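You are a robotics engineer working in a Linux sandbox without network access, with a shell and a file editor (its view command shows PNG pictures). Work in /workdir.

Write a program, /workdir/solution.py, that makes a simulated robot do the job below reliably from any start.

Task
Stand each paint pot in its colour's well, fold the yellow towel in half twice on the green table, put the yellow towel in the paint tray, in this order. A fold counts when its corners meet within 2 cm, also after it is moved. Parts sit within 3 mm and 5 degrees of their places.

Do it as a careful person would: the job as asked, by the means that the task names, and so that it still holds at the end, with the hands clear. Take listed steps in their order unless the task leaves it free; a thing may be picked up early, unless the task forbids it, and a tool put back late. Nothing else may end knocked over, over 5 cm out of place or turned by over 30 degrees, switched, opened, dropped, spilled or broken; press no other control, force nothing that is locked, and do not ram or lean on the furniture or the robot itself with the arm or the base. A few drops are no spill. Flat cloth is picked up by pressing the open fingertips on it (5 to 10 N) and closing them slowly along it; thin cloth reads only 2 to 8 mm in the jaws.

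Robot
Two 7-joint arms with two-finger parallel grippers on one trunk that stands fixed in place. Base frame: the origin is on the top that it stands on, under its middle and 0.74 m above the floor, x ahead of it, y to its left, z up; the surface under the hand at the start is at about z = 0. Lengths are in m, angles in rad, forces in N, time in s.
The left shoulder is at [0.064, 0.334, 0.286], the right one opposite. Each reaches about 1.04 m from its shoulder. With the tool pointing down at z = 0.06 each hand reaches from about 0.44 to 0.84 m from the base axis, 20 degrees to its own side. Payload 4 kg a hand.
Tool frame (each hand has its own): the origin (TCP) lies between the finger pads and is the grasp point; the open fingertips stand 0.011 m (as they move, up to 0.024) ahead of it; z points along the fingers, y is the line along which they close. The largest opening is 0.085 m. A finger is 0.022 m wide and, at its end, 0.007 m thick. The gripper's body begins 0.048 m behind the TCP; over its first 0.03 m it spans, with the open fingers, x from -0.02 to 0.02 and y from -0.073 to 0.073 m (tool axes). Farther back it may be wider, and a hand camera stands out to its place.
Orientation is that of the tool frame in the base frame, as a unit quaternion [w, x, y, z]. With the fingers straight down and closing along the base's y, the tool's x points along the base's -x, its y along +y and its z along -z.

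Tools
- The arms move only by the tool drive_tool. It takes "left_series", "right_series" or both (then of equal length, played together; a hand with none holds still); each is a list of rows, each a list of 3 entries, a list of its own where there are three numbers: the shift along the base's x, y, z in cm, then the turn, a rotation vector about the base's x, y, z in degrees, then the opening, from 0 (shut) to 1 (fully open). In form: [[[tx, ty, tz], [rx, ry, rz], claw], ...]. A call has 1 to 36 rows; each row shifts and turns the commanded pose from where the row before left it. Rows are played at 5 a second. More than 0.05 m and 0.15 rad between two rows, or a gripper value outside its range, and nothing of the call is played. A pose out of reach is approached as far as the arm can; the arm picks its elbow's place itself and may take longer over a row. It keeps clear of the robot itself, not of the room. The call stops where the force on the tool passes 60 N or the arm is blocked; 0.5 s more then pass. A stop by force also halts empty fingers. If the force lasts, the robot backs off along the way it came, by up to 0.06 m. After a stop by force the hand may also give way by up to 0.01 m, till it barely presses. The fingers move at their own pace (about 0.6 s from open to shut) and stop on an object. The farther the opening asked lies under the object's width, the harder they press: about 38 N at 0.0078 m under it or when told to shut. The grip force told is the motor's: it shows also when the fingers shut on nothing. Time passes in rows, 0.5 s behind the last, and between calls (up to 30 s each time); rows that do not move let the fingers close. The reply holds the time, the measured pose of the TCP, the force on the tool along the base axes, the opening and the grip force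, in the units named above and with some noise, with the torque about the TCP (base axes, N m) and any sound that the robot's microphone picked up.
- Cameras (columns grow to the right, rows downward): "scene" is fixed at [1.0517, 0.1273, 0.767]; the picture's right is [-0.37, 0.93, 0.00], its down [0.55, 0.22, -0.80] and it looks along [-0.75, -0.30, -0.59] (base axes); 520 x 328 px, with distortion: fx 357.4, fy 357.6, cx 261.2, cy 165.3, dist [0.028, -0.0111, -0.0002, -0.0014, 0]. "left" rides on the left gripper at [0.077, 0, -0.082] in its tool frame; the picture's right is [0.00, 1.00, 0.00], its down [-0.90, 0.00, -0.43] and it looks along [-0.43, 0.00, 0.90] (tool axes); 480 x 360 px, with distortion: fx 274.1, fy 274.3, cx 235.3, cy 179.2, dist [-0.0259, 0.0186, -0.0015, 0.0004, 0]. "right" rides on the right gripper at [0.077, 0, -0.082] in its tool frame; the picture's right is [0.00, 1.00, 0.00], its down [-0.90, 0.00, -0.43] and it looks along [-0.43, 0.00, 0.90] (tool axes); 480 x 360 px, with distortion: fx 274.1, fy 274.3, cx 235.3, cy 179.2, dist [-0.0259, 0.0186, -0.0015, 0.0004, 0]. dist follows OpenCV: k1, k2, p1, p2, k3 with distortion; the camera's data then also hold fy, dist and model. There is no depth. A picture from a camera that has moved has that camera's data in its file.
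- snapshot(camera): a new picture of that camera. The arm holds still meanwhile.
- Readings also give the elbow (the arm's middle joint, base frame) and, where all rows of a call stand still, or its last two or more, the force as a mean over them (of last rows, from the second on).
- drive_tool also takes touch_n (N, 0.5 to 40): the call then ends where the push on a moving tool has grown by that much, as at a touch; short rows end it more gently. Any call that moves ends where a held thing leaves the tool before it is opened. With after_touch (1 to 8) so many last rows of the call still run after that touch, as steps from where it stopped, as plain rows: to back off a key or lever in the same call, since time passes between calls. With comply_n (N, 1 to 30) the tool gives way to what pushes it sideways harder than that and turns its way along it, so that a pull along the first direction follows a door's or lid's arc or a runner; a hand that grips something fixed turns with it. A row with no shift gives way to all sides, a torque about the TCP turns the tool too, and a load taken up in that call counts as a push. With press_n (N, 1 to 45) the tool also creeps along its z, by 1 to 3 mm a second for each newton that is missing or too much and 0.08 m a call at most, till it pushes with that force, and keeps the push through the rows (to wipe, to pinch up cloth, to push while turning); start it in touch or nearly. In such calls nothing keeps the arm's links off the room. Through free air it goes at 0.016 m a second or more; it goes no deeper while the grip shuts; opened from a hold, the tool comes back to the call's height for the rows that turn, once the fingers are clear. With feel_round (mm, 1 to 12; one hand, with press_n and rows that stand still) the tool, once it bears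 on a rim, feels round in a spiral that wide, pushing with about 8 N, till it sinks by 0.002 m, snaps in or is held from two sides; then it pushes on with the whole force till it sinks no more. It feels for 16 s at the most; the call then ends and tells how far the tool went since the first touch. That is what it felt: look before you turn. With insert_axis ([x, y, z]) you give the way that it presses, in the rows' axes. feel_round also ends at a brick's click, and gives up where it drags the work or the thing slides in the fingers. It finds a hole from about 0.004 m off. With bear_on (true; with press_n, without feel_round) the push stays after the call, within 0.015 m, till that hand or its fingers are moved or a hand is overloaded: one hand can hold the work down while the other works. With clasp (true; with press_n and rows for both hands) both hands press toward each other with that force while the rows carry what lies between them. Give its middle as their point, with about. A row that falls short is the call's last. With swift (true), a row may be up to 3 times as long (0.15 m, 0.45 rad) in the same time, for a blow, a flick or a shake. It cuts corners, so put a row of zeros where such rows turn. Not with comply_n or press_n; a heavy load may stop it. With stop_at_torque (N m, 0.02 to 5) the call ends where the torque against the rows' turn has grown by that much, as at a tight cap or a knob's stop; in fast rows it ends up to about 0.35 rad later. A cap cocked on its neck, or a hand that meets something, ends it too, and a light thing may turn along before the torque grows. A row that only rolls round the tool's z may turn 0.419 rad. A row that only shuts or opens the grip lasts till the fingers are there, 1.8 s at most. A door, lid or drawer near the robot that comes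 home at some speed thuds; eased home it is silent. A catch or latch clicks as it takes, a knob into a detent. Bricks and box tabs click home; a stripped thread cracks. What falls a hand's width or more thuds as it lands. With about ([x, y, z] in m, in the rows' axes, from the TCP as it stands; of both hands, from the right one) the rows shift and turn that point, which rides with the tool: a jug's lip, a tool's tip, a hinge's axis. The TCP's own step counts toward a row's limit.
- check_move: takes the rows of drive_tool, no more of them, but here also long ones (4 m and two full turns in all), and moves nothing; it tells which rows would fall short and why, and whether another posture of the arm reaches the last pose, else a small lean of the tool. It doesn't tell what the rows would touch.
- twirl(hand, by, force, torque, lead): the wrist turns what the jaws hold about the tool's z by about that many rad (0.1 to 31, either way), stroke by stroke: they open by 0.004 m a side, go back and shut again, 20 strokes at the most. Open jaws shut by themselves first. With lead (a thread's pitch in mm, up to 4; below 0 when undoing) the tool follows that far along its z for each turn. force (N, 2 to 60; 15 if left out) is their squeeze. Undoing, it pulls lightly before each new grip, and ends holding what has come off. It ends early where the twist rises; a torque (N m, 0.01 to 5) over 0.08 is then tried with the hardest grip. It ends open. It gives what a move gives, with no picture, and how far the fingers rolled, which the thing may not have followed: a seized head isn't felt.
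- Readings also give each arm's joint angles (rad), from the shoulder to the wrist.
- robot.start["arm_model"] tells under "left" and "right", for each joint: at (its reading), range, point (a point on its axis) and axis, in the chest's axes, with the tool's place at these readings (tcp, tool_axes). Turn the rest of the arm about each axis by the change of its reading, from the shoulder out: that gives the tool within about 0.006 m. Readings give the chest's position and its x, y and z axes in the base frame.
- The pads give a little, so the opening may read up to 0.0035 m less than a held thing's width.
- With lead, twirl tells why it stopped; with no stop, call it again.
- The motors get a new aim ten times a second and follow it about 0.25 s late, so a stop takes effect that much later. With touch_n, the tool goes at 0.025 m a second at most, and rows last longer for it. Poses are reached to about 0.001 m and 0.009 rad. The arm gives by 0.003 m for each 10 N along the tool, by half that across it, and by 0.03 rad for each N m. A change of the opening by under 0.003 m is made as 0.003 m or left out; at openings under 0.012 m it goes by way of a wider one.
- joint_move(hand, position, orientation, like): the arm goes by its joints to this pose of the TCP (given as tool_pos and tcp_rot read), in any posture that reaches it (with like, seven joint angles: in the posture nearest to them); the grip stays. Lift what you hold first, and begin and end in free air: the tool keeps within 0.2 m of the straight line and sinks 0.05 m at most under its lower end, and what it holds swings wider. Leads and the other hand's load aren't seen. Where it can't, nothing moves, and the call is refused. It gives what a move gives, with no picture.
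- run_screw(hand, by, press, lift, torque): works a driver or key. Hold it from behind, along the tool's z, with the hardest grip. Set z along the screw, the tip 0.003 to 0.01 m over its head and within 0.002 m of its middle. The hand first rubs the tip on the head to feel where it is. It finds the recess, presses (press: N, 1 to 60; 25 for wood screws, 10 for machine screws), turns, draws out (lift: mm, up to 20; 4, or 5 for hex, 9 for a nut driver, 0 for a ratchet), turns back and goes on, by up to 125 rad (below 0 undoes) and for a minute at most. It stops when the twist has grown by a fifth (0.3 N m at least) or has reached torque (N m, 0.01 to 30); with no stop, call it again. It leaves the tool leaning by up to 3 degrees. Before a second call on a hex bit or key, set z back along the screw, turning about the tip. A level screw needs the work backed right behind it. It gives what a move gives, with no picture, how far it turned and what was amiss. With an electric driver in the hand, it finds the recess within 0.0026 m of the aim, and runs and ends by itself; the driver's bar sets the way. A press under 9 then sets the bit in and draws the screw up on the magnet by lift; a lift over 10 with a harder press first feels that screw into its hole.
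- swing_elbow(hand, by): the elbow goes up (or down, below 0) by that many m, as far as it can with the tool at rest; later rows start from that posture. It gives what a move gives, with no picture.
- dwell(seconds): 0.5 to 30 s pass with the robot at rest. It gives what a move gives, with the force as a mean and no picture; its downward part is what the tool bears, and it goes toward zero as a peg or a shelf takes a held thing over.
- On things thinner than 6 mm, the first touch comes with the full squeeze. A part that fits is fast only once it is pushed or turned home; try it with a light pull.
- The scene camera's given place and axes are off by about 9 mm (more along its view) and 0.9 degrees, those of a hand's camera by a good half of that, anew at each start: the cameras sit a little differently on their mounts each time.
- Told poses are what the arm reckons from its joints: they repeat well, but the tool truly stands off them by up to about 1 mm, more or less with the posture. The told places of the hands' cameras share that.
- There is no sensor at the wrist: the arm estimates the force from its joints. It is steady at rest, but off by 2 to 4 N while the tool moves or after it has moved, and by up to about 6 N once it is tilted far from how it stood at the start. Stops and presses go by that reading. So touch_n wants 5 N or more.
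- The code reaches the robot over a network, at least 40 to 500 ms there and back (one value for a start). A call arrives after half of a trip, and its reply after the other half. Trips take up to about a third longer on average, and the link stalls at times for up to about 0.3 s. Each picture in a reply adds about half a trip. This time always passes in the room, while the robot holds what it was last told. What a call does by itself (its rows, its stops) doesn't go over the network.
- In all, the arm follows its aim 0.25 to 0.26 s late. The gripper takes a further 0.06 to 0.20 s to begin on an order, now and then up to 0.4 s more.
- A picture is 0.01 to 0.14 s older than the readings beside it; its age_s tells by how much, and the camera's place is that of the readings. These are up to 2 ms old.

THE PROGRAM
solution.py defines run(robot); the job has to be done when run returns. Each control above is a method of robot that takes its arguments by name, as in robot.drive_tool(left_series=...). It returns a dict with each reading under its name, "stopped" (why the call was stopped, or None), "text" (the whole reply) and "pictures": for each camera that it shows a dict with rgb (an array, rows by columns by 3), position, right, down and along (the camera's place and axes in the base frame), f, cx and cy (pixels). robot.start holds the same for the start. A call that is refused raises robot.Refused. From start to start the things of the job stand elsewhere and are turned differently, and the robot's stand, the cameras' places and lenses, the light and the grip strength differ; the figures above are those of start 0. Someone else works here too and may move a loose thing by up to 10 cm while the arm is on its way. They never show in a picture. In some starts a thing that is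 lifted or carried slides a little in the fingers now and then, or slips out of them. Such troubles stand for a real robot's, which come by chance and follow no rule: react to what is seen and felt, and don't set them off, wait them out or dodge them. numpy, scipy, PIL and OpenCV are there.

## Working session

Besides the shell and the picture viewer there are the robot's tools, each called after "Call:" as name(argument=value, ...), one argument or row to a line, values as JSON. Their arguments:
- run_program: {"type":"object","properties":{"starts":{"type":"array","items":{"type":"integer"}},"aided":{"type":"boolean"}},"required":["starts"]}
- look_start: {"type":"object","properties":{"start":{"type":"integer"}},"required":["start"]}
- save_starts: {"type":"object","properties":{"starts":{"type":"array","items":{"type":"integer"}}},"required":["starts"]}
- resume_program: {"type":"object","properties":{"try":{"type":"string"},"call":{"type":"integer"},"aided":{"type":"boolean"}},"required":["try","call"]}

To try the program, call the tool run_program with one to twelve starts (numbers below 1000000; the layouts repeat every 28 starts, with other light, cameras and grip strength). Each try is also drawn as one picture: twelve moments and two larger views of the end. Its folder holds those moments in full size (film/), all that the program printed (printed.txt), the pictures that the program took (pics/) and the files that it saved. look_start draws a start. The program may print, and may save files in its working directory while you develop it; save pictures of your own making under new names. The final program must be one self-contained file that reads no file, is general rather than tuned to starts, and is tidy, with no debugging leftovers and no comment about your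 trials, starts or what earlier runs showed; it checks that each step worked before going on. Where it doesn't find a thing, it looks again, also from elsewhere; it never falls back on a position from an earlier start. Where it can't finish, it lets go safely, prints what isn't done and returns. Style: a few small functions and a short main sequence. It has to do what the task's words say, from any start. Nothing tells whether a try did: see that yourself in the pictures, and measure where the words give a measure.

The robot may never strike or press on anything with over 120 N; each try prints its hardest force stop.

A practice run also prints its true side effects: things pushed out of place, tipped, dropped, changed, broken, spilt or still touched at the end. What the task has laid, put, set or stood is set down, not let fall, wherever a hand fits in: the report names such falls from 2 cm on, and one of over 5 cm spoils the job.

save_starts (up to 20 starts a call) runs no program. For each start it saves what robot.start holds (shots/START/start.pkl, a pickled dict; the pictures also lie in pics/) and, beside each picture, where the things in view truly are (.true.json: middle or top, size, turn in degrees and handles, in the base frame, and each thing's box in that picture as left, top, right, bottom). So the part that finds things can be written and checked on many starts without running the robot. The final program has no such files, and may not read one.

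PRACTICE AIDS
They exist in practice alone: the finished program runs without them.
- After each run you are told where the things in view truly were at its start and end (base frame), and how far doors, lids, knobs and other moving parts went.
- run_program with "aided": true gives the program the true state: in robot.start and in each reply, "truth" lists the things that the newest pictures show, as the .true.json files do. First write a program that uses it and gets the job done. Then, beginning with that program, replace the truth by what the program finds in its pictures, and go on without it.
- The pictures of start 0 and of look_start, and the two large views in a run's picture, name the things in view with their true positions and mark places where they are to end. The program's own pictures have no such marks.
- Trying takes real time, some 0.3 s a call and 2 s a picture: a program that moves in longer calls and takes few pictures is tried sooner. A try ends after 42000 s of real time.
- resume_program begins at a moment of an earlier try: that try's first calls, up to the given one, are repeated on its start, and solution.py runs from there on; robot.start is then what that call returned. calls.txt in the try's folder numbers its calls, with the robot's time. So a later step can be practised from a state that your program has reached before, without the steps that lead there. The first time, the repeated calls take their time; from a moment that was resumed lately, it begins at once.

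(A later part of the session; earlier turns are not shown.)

```bash
cd /workdir; ls; cat dev/p1_motion.py
```

```text
dev
pics
runs
shots
solution.py
start0
viz
"""Stand the paint pots in their wells, fold the towel twice and lay it in the tray."""
import cv2
import numpy as np
from scipy import ndimage
from scipy.optimize import least_squares, linear_sum_assignment
from scipy.spatial.transform import Rotation

# A pose is [x, y, z, yaw, tilt, roll] in m and degrees. At yaw 0 the fingers close along the base's y and
# the camera is on the -x side; tilt leans the hand about the closing line (below 0: camera up), roll across it.

HANDS = ("left", "right")
SHOULDER = {"left": np.array([0.06, 0.33, 0.286]), "right": np.array([0.06, -0.33, 0.286])}
UPPER_ARM, FOREARM, HAND_LENGTH = 0.4208, 0.3143, 0.3095
FULL_GAP, TIP = 0.085, 0.024
TRAVEL_Z = 0.16


class GiveUp(Exception):
    """A step cannot be finished."""


# ---------------------------------------------------------------- small geometry

def wrap(degrees):
    return (degrees + 180.0) % 360.0 - 180.0


def unit(v):
    return v / np.maximum(np.linalg.norm(v, axis=-1, keepdims=True), 1e-9)


def heading(v):
    return np.degrees(np.arctan2(v[..., 1], v[..., 0]))


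def direction(degrees):
    return np.stack([np.cos(np.radians(degrees)), np.sin(np.radians(degrees))], -1)


def left_of(v):
    return np.stack([-v[..., 1], v[..., 0]], -1)


def distance(a, b):
    return np.linalg.norm(np.asarray(a) - np.asarray(b), axis=-1)


def pose_at(xy, z, yaw, tilt=0.0, roll=0.0):
    return np.array([xy[0], xy[1], z, yaw, tilt, roll], float)


def at_height(pose, z):
    return pose_at(pose, z, *pose[3:])


def tool_axes(poses):
    """Rotation matrices whose columns are the tool's x, y and z."""
    turns = Rotation.from_euler("ZYX", np.reshape(poses[..., 3:], (-1, 3)), degrees=True)
    return turns.as_matrix().reshape(poses.shape[:-1] + (3, 3)) * [-1, 1, -1]


def tool_angles(axes, near):
    """Yaw, tilt and roll of a tool frame, with the yaw in the same turn as near."""
    angles = Rotation.from_matrix(axes * [-1, 1, -1]).as_euler("ZYX", degrees=True)
    angles[..., 0] = near + wrap(angles[..., 0] - near)
    return angles


def finger_length(opening):
    """How far the fingertips stand ahead of the TCP; they swing back as they open."""
    return TIP - 0.053 * (1 - np.sqrt(1 - np.clip(0.746 * np.asarray(opening) - 0.088, 0, 1) ** 2))


def with_tips_at(poses, opening=0.0):
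    """The poses that bring the fingertips, not the TCP, to the given places."""
    poses = np.array(poses, float)
    poses[..., :3] -= finger_length(opening) * tool_axes(poses)[..., 2]
    return poses


# ---------------------------------------------------------------- the arms' reach and room

def balls_along(a, b, count, radius):
    """Balls [x, y, z, r] on the line from a to b."""
    a, b = np.asarray(a, float)[..., None, :], np.asarray(b, float)[..., None, :]
    centres = a + (b - a) * np.linspace(0, 1, count)[:, None]
    return np.concatenate([centres, np.full(centres.shape[:-1] + (1,), radius)], -1)


TRUNK = np.vstack([balls_along([-0.008, 0, 0.1], [-0.17, 0, 0.9], 22, 0.028),
                   balls_along([-0.09, 0, 0.082], [0.04, 0, 0.082], 6, 0.034), [[0, 0, 0.02, 0.052]]]
                  + [balls_along(s * [1, 1, 0], s - [0, 0, 0.1], 6, 0.05) for s in SHOULDER.values()]
                  + [balls_along(s - [0, 0, 0.05], s, 2, 0.062) for s in SHOULDER.values()])


def hand_balls(opening):
    """The hand in its tool frame: six balls for the fingers, then body, cameras and wrist."""
    half = opening * FULL_GAP / 2
    sides = [[0, half + 0.003, 0.013, 0.011], [0, half + 0.009, -0.01, 0.013], [0, half + 0.014, -0.036, 0.018],
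             [0, 0.045, -0.07, 0.028], [0.06, 0.025, -0.17, 0.03]]
    middle = [[0.085, 0, -0.092, 0.028], [0, 0, -0.09, 0.04], [0, 0, -0.14, 0.047], [0, 0, -0.19, 0.047],
              [0, 0, -0.25, 0.05], [0, 0, -HAND_LENGTH, 0.06]]
    return np.array([[x, s * y, z, r] for x, y, z, r in sides for s in (1, -1)] + middle)


def posture(hand, poses):
    """Elbow, wrist and the least angle (degrees) that a joint has to spare, with the elbow up."""
    axes = tool_axes(poses)
    wrist = poses[..., :3] - HAND_LENGTH * axes[..., 2]
    reach = wrist - SHOULDER[hand]
    span = np.linalg.norm(reach, axis=-1)
    outward = unit(reach * [1, 1, 0])
    lift = np.arcsin(reach[..., 2] / span) + np.arccos(
        np.clip((UPPER_ARM ** 2 + span ** 2 - FOREARM ** 2) / (2 * UPPER_ARM * span), -1, 1))
    elbow = SHOULDER[hand] + UPPER_ARM * (np.cos(lift)[..., None] * outward + np.sin(lift)[..., None] * [0, 0, 1])
    forearm = unit(wrist - elbow)
    hinge = unit(np.cross(forearm, axes[..., 2]))

    def angle(a, b):
        return np.degrees(np.arccos(np.clip(np.sum(a * b, -1), -1, 1)))

    elbow_bend, wrist_bend = angle(unit(elbow - SHOULDER[hand]), forearm), angle(forearm, axes[..., 2])
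    spare = [143 - elbow_bend, elbow_bend - 20, 114 - wrist_bend, wrist_bend - 12,
             166 - angle(hinge, -axes[..., 1]), 120 - angle(hinge, np.cross([0, 0, 1], outward)),
             165 - np.abs(heading(outward))]
    return elbow, wrist, np.min(spare, 0)


def arm_balls(hand, poses, opening, elbow=None):
    """Balls that cover the hand (first 16), the forearm (5) and the upper arm (5)."""
    planned_elbow, wrist, _ = posture(hand, poses)
    elbow = planned_elbow if elbow is None else elbow
    local = hand_balls(opening)
    centres = poses[..., None, :3] + np.einsum("...ij,kj->...ki", tool_axes(poses), local[:, :3])
    radii = np.broadcast_to(local[:, 3:], centres.shape[:-1] + (1,))
    return np.concatenate([np.concatenate([centres, radii], -1),
                           balls_along(wrist + 0.2 * (elbow - wrist), elbow, 5, 0.055),
                           balls_along(elbow + 0.15 * (SHOULDER[hand] - elbow),
                                       elbow + 0.85 * (SHOULDER[hand] - elbow), 5, 0.055)], -2)


def ball_gap(a, b):
    """The least gap between two sets of balls."""
    gaps = distance(a[..., :, None, :3], b[..., None, :, :3]) - a[..., :, None, 3] - b[..., None, :, 3]
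    return gaps.min((-1, -2), initial=1.0)


class Rectangle:
    """A level rectangle: its middle, the heading of its own x and its half sizes."""

    def __init__(self, middle, yaw, half):
        self.middle, self.yaw, self.half = np.array(middle, float), float(yaw), np.array(half, float)
        self.axes = np.array([direction(self.yaw), direction(self.yaw + 90.0)])

    def local(self, xy):
        return (np.asarray(xy)[..., :2] - self.middle) @ self.axes.T

    def world(self, local):
        return self.middle + np.asarray(local) @ self.axes

    def corners(self):
        return self.world(self.half * [[-1, -1], [1, -1], [1, 1], [-1, 1]])

    def depth(self, xy):
        """How far inside the points lie; below 0 outside."""
        return (self.half - np.abs(self.local(xy))).min(-1)


class Arms:
    """Moves the hands, and keeps them off the trunk, each other, the wall and the things on the table."""

    def __init__(self, robot):
        self.robot = robot
        self.reading = dict(robot.start)
        self.opening = {hand: min(1.0, self.gap(hand) / FULL_GAP) for hand in HANDS}
        self.table = None
        self.things = {}
        self.random = np.random.default_rng(0)

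    def gap(self, hand):
        return self.reading[hand + "_finger_gap"]

    def pose(self, hand):
        """Where the hand is; its yaw is counted so that it follows the last joint without a jump."""
        w, x, y, z = self.reading[hand + "_tcp_rot"]
        axes, position = Rotation.from_quat([x, y, z, w]).as_matrix(), np.array(self.reading[hand + "_tool_pos"])
        last_joint = np.degrees(self.reading[hand + "_joint angles"][6]) * (1 if hand == "right" else -1)
        bearing = heading(position - HAND_LENGTH * axes[:, 2] - SHOULDER[hand])
        return np.r_[position, tool_angles(axes, bearing + 180 + last_joint)]

    def tips(self, hand):
        pose = self.pose(hand)
        return pose[:3] + finger_length(self.opening[hand]) * tool_axes(pose)[:, 2]

    @staticmethod
    def bearing(hand, poses):
        return heading(poses[..., :3] - HAND_LENGTH * tool_axes(poses)[..., 2] - SHOULDER[hand])

    def unwound(self, hand, pose):
        """The same pose with the yaw that the last joint can take."""
        middle = self.bearing(hand, pose) + 180
        return pose_at(pose, pose[2], middle + wrap(pose[3] - middle), *pose[4:])

    def room(self, hand, poses, opening=None, ignore=(), other=None):
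        """For each pose the least clearance in m; a joint near its end counts 1 mm a degree.

        other gives the other hand's poses; by default it stays where it is, with False it is left out."""
        poses = np.atleast_2d(poses)
        balls = arm_balls(hand, poses, self.opening[hand] if opening is None else opening)
        gaps = [posture(hand, poses)[2] / 1000, ball_gap(balls[:, :21], TRUNK) - 0.005,
                ball_gap(balls[:, :14], balls[:, 21:]), (balls[:, 6:, 2] - balls[:, 6:, 3]).min(1) - 0.012]
        partner = other_hand(hand)
        if other is None:
            elbow = np.array(self.reading[partner + "_elbow"])
            gaps.append(ball_gap(balls, arm_balls(partner, self.pose(partner), self.opening[partner], elbow)) - 0.02)
        elif other is not False:
            gaps.append(ball_gap(balls, arm_balls(partner, np.atleast_2d(other), self.opening[partner])) - 0.01)
        things = [b for name, b in self.things.items() if name not in ignore]
        if things:
            gaps.append(ball_gap(balls[:, :16], np.vstack(things)))
        if self.table is not None:
            sill = np.where(balls[..., 2] - balls[..., 3] < 0.14, 0.045, 0.005)
            local = self.table.local(balls)
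            gaps.append((local[..., 0] + self.table.half[0] - balls[..., 3] - sill).min(1))
            gaps.append((self.table.half[1] + 0.25 - np.abs(local[..., 1])).min(1))
        return np.min(gaps, 0)

    def line(self, start, goal, count):
        return start + (goal - start) * np.linspace(0, 1, count + 1)[1:, None]

    def arc(self, hand, start, goal):
        """Poses from start to goal that swing about the arm's own foot."""
        ends = np.array([start, goal])
        offset = ends[:, :2] - SHOULDER[hand][:2]
        ends[:, 0], ends[:, 1] = np.linalg.norm(offset, axis=1), heading(offset)
        change = np.abs(ends[1] - ends[0])
        length = np.linalg.norm([change[0], change[2], np.radians(change[1]) * ends[:, 0].max()])
        poses = self.line(ends[0], ends[1], int(max(length / 0.048, np.linalg.norm(change[3:]) / 7.5)) + 1)
        poses[:, :2] = SHOULDER[hand][:2] + poses[:, :1] * direction(poses[:, 1])
        return poses

    def route(self, hand, goal, lowest=TRAVEL_Z):
        """A clear way to goal: up, round about at a safe height, and down."""
        start, goal = self.pose(hand), self.unwound(hand, goal)
        first, last = at_height(start, max(start[2], lowest)), at_height(goal, max(goal[2], lowest))
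        rise = self.line(start, first, int(np.ceil((first[2] - start[2]) / 0.048)))
        fall = self.line(last, goal, int(np.ceil((last[2] - goal[2]) / 0.048)))
        allowed = min(0.0, self.room(hand, np.array([start, first, last])).min() - 0.003)
        found = []
        for attempt in range(400):
            vias = [self.via(hand, first, last, lowest) for _ in range((attempt > 0) + (attempt > 60))]
            stops = [first] + vias + [last]
            path = np.vstack([self.arc(hand, a, b) for a, b in zip(stops, stops[1:])])
            if self.room(hand, path).min() >= allowed:
                found.append(path)
                if attempt == 0 or len(found) == 6:
                    break
        return np.vstack([rise, min(found, key=len), fall]) if found else None

    def via(self, hand, start, goal, lowest):
        pose = start + (goal - start) * self.random.uniform(0.05, 0.95)
        swing = heading(pose[:2] - SHOULDER[hand][:2]) + self.random.normal(0, 20)
        xy = SHOULDER[hand][:2] + self.random.uniform(0.15, 0.55) * direction(swing)
        return self.unwound(hand, pose_at(xy, self.random.uniform(lowest, 0.4), pose[3] + self.random.normal(0, 30),
                                          *pose[4:] * self.random.uniform()))

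    def play(self, paths, openings=None, **options):
        """Drives the hands through lists of poses, a row for each; returns why it stopped, if it did."""
        count = max(len(path) for path in paths.values())
        series, stopped = {}, None
        for hand, path in paths.items():
            path = np.vstack([self.pose(hand), path] + [path[-1:]] * (count - len(path)))
            grips = np.broadcast_to((openings or {}).get(hand, self.opening[hand]), count)
            turns = Rotation.from_matrix(tool_axes(path))
            shifts, turns = 100 * np.diff(path[:, :3], axis=0), (turns[1:] * turns[:-1].inv()).as_rotvec(degrees=True)
            series[hand] = [[shift.round(3).tolist(), turn.round(3).tolist(), float(grip)]
                            for shift, turn, grip in zip(shifts, turns, grips)]
        for row in range(0, count, 36):
            reply = self.robot.drive_tool(**{h + "_series": s[row:row + 36] for h, s in series.items()}, **options)
            self.reading.update(reply)
            self.opening.update({hand: rows[row:row + 36][-1][2] for hand, rows in series.items()})
            stopped = reply["stopped"] or next((key for key in reply if "out of reach" in key), None)
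            if stopped:
                break
        return stopped

    def straight(self, stops, step=0.045):
        """Rows along straight lines through each hand's stops, the hands keeping time with each other."""
        chains = {h: np.array([self.pose(h)] + [self.unwound(h, p) for p in poses]) for h, poses in stops.items()}
        changes = np.abs([np.diff(chain, axis=0) for chain in chains.values()])
        counts = np.maximum(np.linalg.norm(changes[..., :3], axis=-1) / step,
                            changes[..., 3:].sum(-1) / 8.4).max(0).astype(int) + 1
        return {hand: np.vstack([self.line(a, b, n) for a, b, n in zip(chain, chain[1:], counts)])
                for hand, chain in chains.items()}

    def leaning(self, hand, tips, yaw):
        """The fingertips at a place, the hand leaning along its arm no more than the joints need."""
        leans = np.array(sorted(range(-48, 61, 3), key=abs))
        hinge = np.r_[-left_of(unit(tips[:2] - SHOULDER[hand][:2])), 0]
        axes = Rotation.from_rotvec(leans[:, None] * hinge, degrees=True).as_matrix() @ tool_axes(pose_at(tips, 0, yaw))
        poses = with_tips_at(np.c_[np.tile(tips, (len(leans), 1)), tool_angles(axes, yaw)])
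        return poses[np.argmax(np.minimum(posture(hand, poses)[2], 8))]

    def pair_room(self, paths):
        return min(self.room(h, path, other=paths.get(other_hand(h))).min() for h, path in paths.items())

    def pair_route(self, goals):
        """A clear way for both hands, which hold the same cloth and so must not part much."""
        starts = {hand: self.pose(hand) for hand in HANDS}
        leash = max(distance(*[ends[hand][:3] for hand in HANDS]) for ends in (starts, goals)) + 0.01
        allowed = min(0.0, self.pair_room({hand: pose[None] for hand, pose in starts.items()}) - 0.002)
        for attempt in range(300):
            stops, spread = {}, min(attempt / 40, 1.0)
            for hand, start in starts.items():
                goal = self.unwound(hand, goals[hand])
                via = start + (goal - start) * (0.5 + spread * self.random.uniform(-0.5, 0.5, 6))
                via += spread * self.random.normal(0, [0.03, 0.03, 0, 15, 10, 10])
                stops[hand] = [at_height(start, start[2] + 0.04), at_height(via, max(via[2], 0.12)), goal]
            paths = self.straight(stops)
            if distance(*[paths[hand][:, :3] for hand in HANDS]).max() <= leash and self.pair_room(paths) >= allowed:
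                return paths
        return None

    def move(self, hand, *stops, step=0.045, opening=None, **options):
        return self.play(self.straight({hand: stops}, step), None if opening is None else {hand: opening}, **options)

    def grip(self, openings):
        return self.play(self.straight({hand: [self.pose(hand)] for hand in openings}), openings)

    def travel(self, hand, goal, opening=None, lowest=TRAVEL_Z):
        path = self.route(hand, goal, lowest)
        if path is None:
            return "no clear way"
        return self.play({hand: path}, None if opening is None else {hand: opening})

    def rest_pose(self, hand):
        """Out of the other arm's way, to its own side."""
        side = 1 if hand == "left" else -1
        poses = np.array([pose_at(SHOULDER[hand][:2] + reach * direction(side * swing), 0.28, side * swing + 180)
                          for swing in (65, 50, 35, 20, 5) for reach in (0.33, 0.27)])
        return poses[np.argmax(self.room(hand, poses, other=False) > 0.004)]

    def rest(self, hand):
        if distance(self.pose(hand)[:3], self.rest_pose(hand)[:3]) > 0.05:
            self.travel(hand, self.rest_pose(hand))


def other_hand(hand):
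    return HANDS[1 - HANDS.index(hand)]
```

```bash
cd /workdir; cat dev/devlog.py; cat dev/exp6.py; cat dev/fake.py; cat dev/viz.py
```

```text
# ---------------------------------------------------------------- DEV ONLY
import os, time, pickle, re, traceback
np.set_printoptions(precision=4,suppress=True,linewidth=200)
_T0=time.time()
try: START=int(re.search(r'start(\d+)',os.getcwd()).group(1))
except Exception: START=-1
def log(*a):
    with open('log.txt','a') as f: print(*a,file=f)
class Spy:
    """logs every call and keeps pictures with the truth"""
    def __init__(s,robot):
        s._r=robot; s.start=robot.start; s.Refused=robot.Refused; s.truth=robot.start.get('truth'); s.n=0; s.last=dict(robot.start); s.tag=''
    def __getattr__(s,name):
        def call(**kw):
            rep=getattr(s._r,name)(**kw); s.n+=1
            if rep.get('truth'): s.truth=rep['truth']
            s.last.update({k:v for k,v in rep.items() if k not in('pictures','truth')})
            if name=='snapshot':
                p=rep['pictures'][kw['camera']]
                pickle.dump(dict(pic={k:v for k,v in p.items() if k!='rgb'},png=cv2.imencode('.png',p['rgb'][:,:,::-1])[1],truth=rep.get('truth'),reading={k:v for k,v in s.last.items() if k not in ('pictures','truth','arm_model')},camera=kw['camera'],tag=s.tag),open('s%03d_%s.pkl'%(s.n,kw['camera']),'wb'))
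                log('[%d] snap'%s.n,kw['camera'],s.tag)
            elif name=='drive_tool':
                for h in HANDS:
                    if h+'_series' in kw:
                        log('[%d] t=%.1f r=%.0f'%(s.n,rep['clock'],time.time()-_T0),h[0].upper(),len(kw[h+'_series']),{k:v for k,v in kw.items() if 'series' not in k} or '',rep[h+'_tool_pos'],'F',rep[h+'_force'],'gap',rep[h+'_finger_gap'],'q',np.round(rep[h+'_joint angles'],1).tolist(),(rep['stopped'] or '')[:110],[str(v)[:120] for k,v in rep.items() if 'reach' in k or 'sound' in k or 'micro' in k] or '')
            return rep
        return call
    def thing(s,name):
        t=[t for t in s.truth if t['name']==name and 'centre' in t]
        return t[0] if t else None
    def show(s,label=''):
        t=s.thing('yellow towel')
        if t is None: log('TOWEL not in view'); return None
        c=np.array(t['own_corners'])
        log('TOWEL',label,c.tolist(),'open',t['lies_open'],'top',t['top_z'],'sides',np.round([np.linalg.norm(c[i]-c[(i+1)%4]) for i in range(4)],3),'diag',np.round([np.linalg.norm(c[0]-c[2]),np.linalg.norm(c[1]-c[3])],3),{k:v for k,v in t.items() if k not in('name','own_corners','lies_open','top_z','box','corners')})
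        return c
def true_world(arms,truth):
    tr=[t for t in truth if t['name']=='paint tray' and 'centre' in t][0]
    tray=Rectangle(tr['centre'][:2],tr['yaw']-90,[0.175,0.136])
    arms.table=Rectangle(tray.world([-0.135,-0.31]),tray.yaw,[0.34,0.59])
    for t in truth:
        if 'pot' in t['name']: arms.things[t['name']]=balls_along(t['centre'][:2]+[0.012],t['centre'][:2]+[0.033],2,0.02)
    return tray

SIDE={'left':1,'right':-1}
def snap(robot,c,tag=''):
    robot.tag=tag
    return robot.snapshot(camera=c)['pictures'][c]
def view_pose(arms,hand,xy,height,yaws=range(0,360,15)):
    best=None
    for tilt in (12,0,-10):
      for yaw in yaws:
        R=tool_axes(pose_at([0,0],0,yaw,tilt)); cam=R@[0.077,0,-0.082]; look=R@np.array([-np.sin(np.radians(13)),0,np.cos(np.radians(13))])
        c=np.r_[xy,0]-look*height/-look[2]
        pose=np.r_[c-cam,yaw,tilt,0]
        r=arms.room(hand,pose)[0]
        cost=abs(arms.unwound(hand,pose)[3]-arms.pose(hand)[3])/90+(12-tilt)/6
        if r>0.004 and (best is None or cost<best[0]): best=(cost,pose)
    return None if best is None else best[1]
def look(robot,arms,hand,xy,height,tag,yaws=(0,180,15,-15,165,195)):
    p=view_pose(arms,hand,xy,height,yaws)
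    if p is None: p=view_pose(arms,hand,xy,height)
    if p is not None: log('look',arms.travel(hand,p,opening=1.0))
    snap(robot,hand,tag); return robot.show(tag)
def tip_pose(xy,z,y,t,opening=0):
    return with_tips_at(pose_at(xy,z+0.011*abs(np.sin(np.radians(t))),y,t),opening)
def grasp_poses(arms,hand,xy,yaw,opening,free=0,other=False,tilts=(0,-10,10,-17,17,-24,24,-31,-38),camera=None):
    out=[]
    for dy in np.arange(-free,free+1,10):
        for y in (yaw+dy,yaw+dy+180):
            for t in tilts:
                pose=tip_pose(xy,0.001,y,t,opening)
                ps=[at_height(pose,z) for z in (pose[2],0.07,0.125)]
                r=arms.room(hand,np.array(ps),opening,other=other,ignore=list(arms.things)).min()
                cost=abs(t)+abs(dy)*0.4+abs(wrap(y-arms.bearing(hand,pose)-180))*0.05
                if camera is not None and direction(y)@camera>0.1: cost+=30
                if r>0.004: out.append((cost,pose))
    return sorted(out,key=lambda a:a[0])
def pinch(arms,hand,pose,opening,press=7,above=0.012):
    log('pinch',hand,pose,'op',opening,arms.travel(hand,at_height(pose,pose[2]+above),opening=opening,lowest=0.11))
    arms.move(hand,at_height(pose,pose[2]-0.016),step=0.01,touch_n=6)
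    n=int(round(opening/0.11)); ops=np.r_[[opening]*4,np.linspace(opening,0,n+1)[1:],0]
    p=arms.pose(hand); path=np.array([p]*len(ops)); path[:,:3]-=(finger_length(ops)-finger_length(opening))[:,None]*tool_axes(p)[:,2]
    arms.play({hand:path},{hand:ops},press_n=press)
    return arms.gap(hand)
def release(arms,hands,mode,opening=0.45,sweep=0.0):
    if mode=='press':
        for h in hands:
            p=arms.pose(h); arms.move(h,at_height(p,p[2]-0.02),step=0.008,touch_n=6)
            ops=np.r_[0,0,0,np.linspace(0,opening,5)[1:]]
            arms.play({h:np.array([arms.pose(h)]*len(ops))},{h:ops},press_n=5)
    else: arms.grip({h:opening for h in hands})
    arms.play(arms.straight({h:[arms.pose(h)+[sweep,0,0.004,0,0,0],at_height(arms.pose(h)+[sweep,0,0,0,0,0],0.13)] for h in hands},0.03))
def both(arms,stops,step=0.04,**kw):
    paths=arms.straight(stops,step); r=arms.pair_room(paths)
    if r<0: log('TIGHT',r)
    if r<-0.015: raise GiveUp('tight')
    return arms.play(paths,**kw)
def pinch_pair(robot,arms,spec):
    cands={h:grasp_poses(arms,h,*spec[h][:4],camera=spec[h][4])[:25] for h in HANDS}
    pairs=sorted([(a[0]+b[0],a[1],b[1]) for a in cands['left'] for b in cands['right']],key=lambda a:a[0])
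    for cost,a,b in pairs:
        if arms.room('right',np.array([b,at_height(b,0.12)]),0.45,other=a,ignore=list(arms.things)).min()>0.012: break
    else: raise GiveUp('no pair')
    for h,p in (('left',a),('right',b)):
        if arms.room(h,np.array([p,at_height(p,0.12)]),ignore=list(arms.things)).min()<0 and h=='left': arms.rest('right')
        for attempt in range(2):
            g=pinch(arms,h,p,spec[h][2]+0.1*attempt); log('GAP',h,g); snap(robot,h,'pinched')
            if g>0.0011: break
            release(arms,[h],'air')
def hang_and_drag(robot,arms,edge,high=0.28,path=((-0.02,0.29),(0.05,0.25),(0.05,0.11),(-0.01,0.04),(-0.13,0.04),(-0.19,0.08),(-0.245,0.115))):
    tips={h:arms.tips(h) for h in HANDS}; turn=wrap(edge.yaw+90-heading(tips['left']-tips['right']))
    half=max(distance(*tips.values())/2-0.005,0.115)
    for dl,dr in ((0,0),(0,30),(0,-30),(30,0),(-30,0),(30,30),(-30,-30),(30,-30),(-30,30)):
        yaws={'left':arms.pose('left')[3]+turn+dl,'right':arms.pose('right')[3]+turn+dr}
        at=lambda u,z,half:{h:arms.leaning(h,np.r_[edge.world([u,SIDE[h]*half]),z],yaws[h]) for h in HANDS}
        if min(arms.pair_room({h:p[None] for h,p in at(u,z,w).items()}) for u,z,w in((-0.12,high,half),path[1]+(0.17,),path[-1]+(0.17,)))<0: continue
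        paths=arms.pair_route(at(-0.12,high,half))
        if paths: break
    else: raise GiveUp('no lift')
    log('lift',dl,dr,arms.play(paths))
    for k in range(3):
        stop=both(arms,{h:[p] for h,p in at(-0.12,high,0.245).items()},0.003,touch_n=8)
        f=(np.array(arms.reading['right_force'][:2])-arms.reading['left_force'][:2])@edge.axes[1]/2
        log('stretch',distance(arms.tips('left'),arms.tips('right')),f)
        if f>2.5 or not stop: break
    half=distance(arms.tips('left'),arms.tips('right'))/2-0.003; log('WIDTH',2*half); snap(robot,'scene','hang'); robot.show('hang')
    way=[at(u,z,half) for u,z in path]
    log('drag',both(arms,{h:[w[h] for w in way] for h in HANDS}))
    return at,half,yaws
def clear_pot(robot,arms,name,spot):
    h='right'; xy=np.array([t for t in robot.start['truth'] if t['name']==name][0]['centre'][:2])
    for k in range(2):
        g=max([pose_at(xy,0.05,y) for y in range(90,271,15)],key=lambda g:min(arms.room(h,g,0.62,ignore=[name])[0],0.008)-abs(g[3]-180)*1e-6)
        if arms.room(h,g,0.62,ignore=[name])[0]<0: g[3:5]=180,-20
        arms.travel(h,at_height(g,0.085),opening=0.62,lowest=0.1); snap(robot,'scene'); t=robot.thing(name)
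        if t is None or distance(t['centre'][:2],xy)<0.005: break
        xy=np.array(t['centre'][:2])
    arms.move(h,g,step=0.02); arms.grip({h:0.3}); del arms.things[name]
    arms.travel(h,pose_at(spot,0.0505,180,g[4]),lowest=0.12); arms.grip({h:0.6}); arms.move(h,at_height(arms.pose(h),0.11))
def run(robot):
    try: run1(Spy(robot))
    except GiveUp as e: log('GIVEUP',e); print(e)
def run1(robot):
    arms=Arms(robot); tray=true_world(arms,robot.truth)
    V=(START-15)//28%12; edge=Rectangle([0.491,-0.28],0,[0,0])
    clear_pot(robot,arms,'yellow paint pot',[0.44,-0.68]); clear_pot(robot,arms,'red paint pot',[0.37,-0.73])
    arms.things={}; snap(robot,'scene'); c=robot.show(); cen=np.array(robot.thing('yellow towel')['centre'])
    arms.rest('right')
    u=unit((cen-c[2])[:2]); g=pinch(arms,'left',grasp_poses(arms,'left',c[2][:2]+0.033*u,heading(u),0.45,40,other=None)[0][1],0.45); log('GAP',g)
    p=arms.pose('left'); arms.move('left',at_height(p,0.05),pose_at([0.40,-0.12],0.06,p[3]))
    snap(robot,'scene'); c=robot.show(); cen=np.array(robot.thing('yellow towel')['centre'])
    u=unit((cen-c[3])[:2]); G=grasp_poses(arms,'right',c[3][:2]+0.033*u,heading(u),0.45,40,other=None)
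    if not G: raise GiveUp('no grasp')
    log('GAP',pinch(arms,'right',G[0][1],0.45))
    def flat_pass():
        at,half,yaws=hang_and_drag(robot,arms,edge)
        both(arms,{h:[at(-0.275,z,half)[h] for z in (0.09,0.02)] for h in HANDS}); release(arms,HANDS,'air')
        arms.rest('left'); return look(robot,arms,'right',[0.34,-0.28],0.42,'flat')
    def far_pair(c): return sorted(np.argsort(c[:,0])[2:],key=lambda k:-c[k][1])
    def corner_spec(c,style):
        far=far_pair(c); spec={}
        for i,h in enumerate(HANDS):
            el=unit((c[far[1-i]]-c[far[i]])[:2]); es=left_of(el)*-SIDE[h]
            a,b,close={'diag':(0.024,0.024,el-es),'long':(0.029,0.014,el),'short':(0.014,0.029,es),'mid':(0.018,0.15,es),'deep':(0.04,0.15,es)}[style]
            spec[h]=(c[far[i]][:2]+a*el+b*es,heading(close)+90,[0.5,0.7][V//2%2] if b>0.1 else 0.45,0,-(el+es) if b<0.1 else -el)
        return spec,b
    c=flat_pass(); far=far_pair(c)
    if distance(c[far[0]],c[far[1]])<0.375:
        arms.rest('right'); pinch_pair(robot,arms,corner_spec(c,'diag')[0]); c=flat_pass()
    style=['diag','long','short','diag'][V-8] if V>=8 else ['mid','deep'][V%2]
    spec,b=corner_spec(c,style); arms.rest('right'); pinch_pair(robot,arms,spec)
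    if V<8:
        at,half,yaws=hang_and_drag(robot,arms,edge,0.16,((-0.02,0.16),(0.04,0.14),(0.04,0.07),(-0.01,0.035),(-0.13,0.03),(-0.175,0.022)))
        for h in HANDS: snap(robot,h,'fold held')
        snap(robot,'scene','fold held'); robot.show('fold held'); release(arms,HANDS,'air',0.4,-0.03)
    else:
        at,half,yaws=hang_and_drag(robot,arms,edge)
        def way(h,back,z): return arms.leaning(h,np.r_[mid+SIDE[h]*half*el-back*out,z],yaws[h])
        for stops in (((0.15,0.115),(0.085,0.07)),((b+0.015,0.025),(b,0.01))):
            for h in HANDS: snap(robot,h,'over free')
            snap(robot,'scene'); c=robot.show('over free'); far=[3-k for k in far_pair(c)] if stops[0][0]<0.1 and False else far
            if stops[0][0]>0.1: far=far_pair(c)
            mid=(c[far[0]]+c[far[1]])[:2]/2; el=unit((c[far[0]]-c[far[1]])[:2]); out=-left_of(el)
            both(arms,{h:[way(h,*s) for s in stops] for h in HANDS},0.025)
        for h in HANDS: snap(robot,h,'fold held')
        snap(robot,'scene'); robot.show('fold held'); release(arms,HANDS,'press' if V==11 else 'air')
    arms.rest('left'); c=look(robot,arms,'right',[0.38,-0.28],0.36,'fold1')
    log('FOLD1',style,spec['left'][2],'width',round(2*half,3),[(c[3-k]-c[k]).round(3).tolist() for k in (0,1)],'top',robot.thing('yellow towel')['top_z'])
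    # fold 2: lift the middle
    L,R=sorted([(c[k]+c[3-k])[:2]/2 for k in (0,1)],key=lambda p:-p[1]); ea=unit(L-R); eb=left_of(ea)
    op,press=[(0.55,7),(0.75,7),(0.92,7),(0.75,12)][(V+V//4)%4]
    s=(L+R)/2+0.065*eb; K=np.array([0.0,-0.17])
    pose=grasp_poses(arms,'right',s,heading(ea)+90,op,other=None)[0][1]
    g=pinch(arms,'right',pose,op,press,above=0.03); log('GAP2',op,press,g); snap(robot,'right','pinched'); p=arms.pose('right')
    def go(*way,step=0.04): return both(arms,{'right':[arms.leaning('right',np.r_[xy,z],y) for xy,z,y in way]},step)
    y=180+wrap(p[3])*0 if False else p[3]+(90 if abs(wrap(p[3]+90-180))<90 else -90)
    y=y+wrap(180-y)
    go((s,0.22,p[3])); snap(robot,'scene','lifted'); robot.show('lifted')
    y+=90*(1 if abs(wrap(p[3]-270))<90 else -1)*0
    y=p[3]+wrap(180-p[3])
    y=min((90,270),key=lambda a:abs(wrap(a-p[3])))
    log('yaws',p[3],y)
"""kinematic stand-in for the robot: catches crashes and illegal rows before a real run"""
import sys,pickle,json,numpy as np,os,importlib.util
from scipy.spatial.transform import Rotation as Rot
class Fake:
    class Refused(Exception): pass
    def __init__(s,n,mod):
        s.m=mod; s.start=pickle.load(open(f'/workdir/shots/{n}/start.pkl','rb')); s.truth=json.load(open(f'/workdir/shots/{n}/pics/000_scene.true.json'))['things']
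        s.start['truth']=s.truth; s.r={k:v for k,v in s.start.items() if k not in('pictures','arm_model')}; s.rows=0
    def drive_tool(s,**kw):
        for h in ('left','right'):
            if h+'_series' not in kw: continue
            rows=kw[h+'_series']; assert 1<=len(rows)<=36; s.r['clock']+=len(rows)*0.2/len([k for k in kw if 'series' in k])
            p=np.array(s.r[h+'_tool_pos']);w,x,y,z=s.r[h+'_tcp_rot'];R=Rot.from_quat([x,y,z,w])
            for t,r,g in rows:
                assert np.linalg.norm(t)<=5 and np.linalg.norm(np.radians(r))<=0.15 and 0<=g<=1,(t,r,g)
                p=p+np.array(t)/100;R=Rot.from_rotvec(r,degrees=True)*R
            p[2]=max(p[2],0.024)
            x,y,z,w=R.as_quat();s.r[h+'_tool_pos']=p.round(4).tolist();s.r[h+'_tcp_rot']=[w,x,y,z];s.r[h+'_finger_gap']=max(g*0.085,0.0024)
            yaw,tilt,roll=Rot.from_matrix(R.as_matrix()*[-1,1,-1]).as_euler('ZYX',degrees=True);pose=np.r_[p,yaw,tilt,roll]
            q=list(s.r[h+'_joint angles']);q[6]=np.radians(s.m.wrap(yaw-s.m.Arms.bearing(h,pose)-180))*(1 if h=='right' else -1);s.r[h+'_joint angles']=q
            s.r[h+'_elbow']=s.m.posture(h,pose)[0].tolist()
        s.r['clock']+=0.7
        return dict(s.r,pictures={})
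    def snapshot(s,camera): return dict(stopped=None,pictures=s.start['pictures'],truth=s.truth)
    def dwell(s,seconds): return dict(s.r,pictures={})
if __name__=='__main__':
    for n in sys.argv[1:]:
        d=f'/tmp/fake_start{n}'; os.system(f'rm -rf {d}; mkdir -p {d}'); os.chdir(d)
        spec=importlib.util.spec_from_file_location('sol','/workdir/solution.py');mod=importlib.util.module_from_spec(spec);spec.loader.exec_module(mod)
        f=Fake(int(n)%28,mod); mod.run(f); print(n,'clock',f.r['clock'])
import numpy as np, cv2, json, pickle
def load(path):
    p=json.load(open(path.replace('.png','.json'))); p={k:(np.array(v) if isinstance(v,list) else v) for k,v in p.items()}
    p['rgb']=cv2.imread(path)[:,:,::-1].copy(); return p
def proj(p,X):
    X=np.asarray(X,float).reshape(-1,3)
    R=np.array([p['right'],p['down'],p['along']]); c=(X-p['position'])@R.T
    K=np.array([[p['f'],0,p['cx']],[0,p['fy'],p['cy']],[0,0,1]])
    return cv2.projectPoints(c,np.zeros(3),np.zeros(3),K,p['dist'])[0].reshape(-1,2)
def ray(p,uv):
    K=np.array([[p['f'],0,p['cx']],[0,p['fy'],p['cy']],[0,0,1]])
    n=cv2.undistortPoints(np.array(uv,float).reshape(-1,1,2),K,p['dist']).reshape(-1,2)
    return np.c_[n,np.ones(len(n))]@np.array([p['right'],p['down'],p['along']])
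def tri(obs):
    A=np.zeros((3,3));b=np.zeros(3)
    for p,uv in obs:
        d=ray(p,uv)[0];d/=np.linalg.norm(d);M=np.eye(3)-np.outer(d,d);A+=M;b+=M@p['position']
    return np.linalg.solve(A,b)
def grid(ims,n):
    h=max(i.shape[0] for i in ims);w=max(i.shape[1] for i in ims)
    ims=[cv2.copyMakeBorder(i,0,h-i.shape[0],0,w-i.shape[1],0) for i in ims]
    while len(ims)%n: ims.append(np.zeros_like(ims[0]))
    return np.vstack([np.hstack(ims[i:i+n]) for i in range(0,len(ims),n)])
import glob,re
def snaps(d):
    out=[]
    for f in sorted(glob.glob(d+'/s[0-9]*.pkl')):
        s=pickle.load(open(f,'rb')); s['pic']['rgb']=cv2.imdecode(s['png'],1)[:,:,::-1].copy(); s['file']=f; out.append(s)
    return out
def towel(s):
    t=[t for t in (s['truth'] or []) if t['name']=='yellow towel']
    return t[0] if t else None
def marked(s,zoom=None,size=(384,288),mark=True):
    im=s['pic']['rgb'][:,:,::-1].copy(); t=towel(s)
    o=np.zeros(2);k=1.0
    if zoom and t is not None:
        c=proj(s['pic'],t['centre'])[0]; d=np.linalg.norm(np.array(t['centre'])-s['pic']['position']); w=zoom*s['pic']['f']/d
        k=size[0]/w; o=c-np.array(size)/2/k
    else: k=size[0]/im.shape[1]
    im=cv2.warpAffine(im,np.array([[k,0,-o[0]*k],[0,k,-o[1]*k]]),size,flags=cv2.INTER_CUBIC)
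    if t is not None and mark:
        for i,uv in enumerate(proj(s['pic'],t['own_corners'])):
            if np.abs(uv).max()<5000: cv2.putText(im,str(i),tuple(np.int32((uv-o)*k+[-4,4])),0,0.45,(0,0,255),1)
    cv2.putText(im,re.search(r'start(\d+)',s['file']).group(1)+' '+s['file'].split('/')[-1][1:4]+' '+s['tag'],(3,14),0,0.5,(255,255,255),1)
    return im
```

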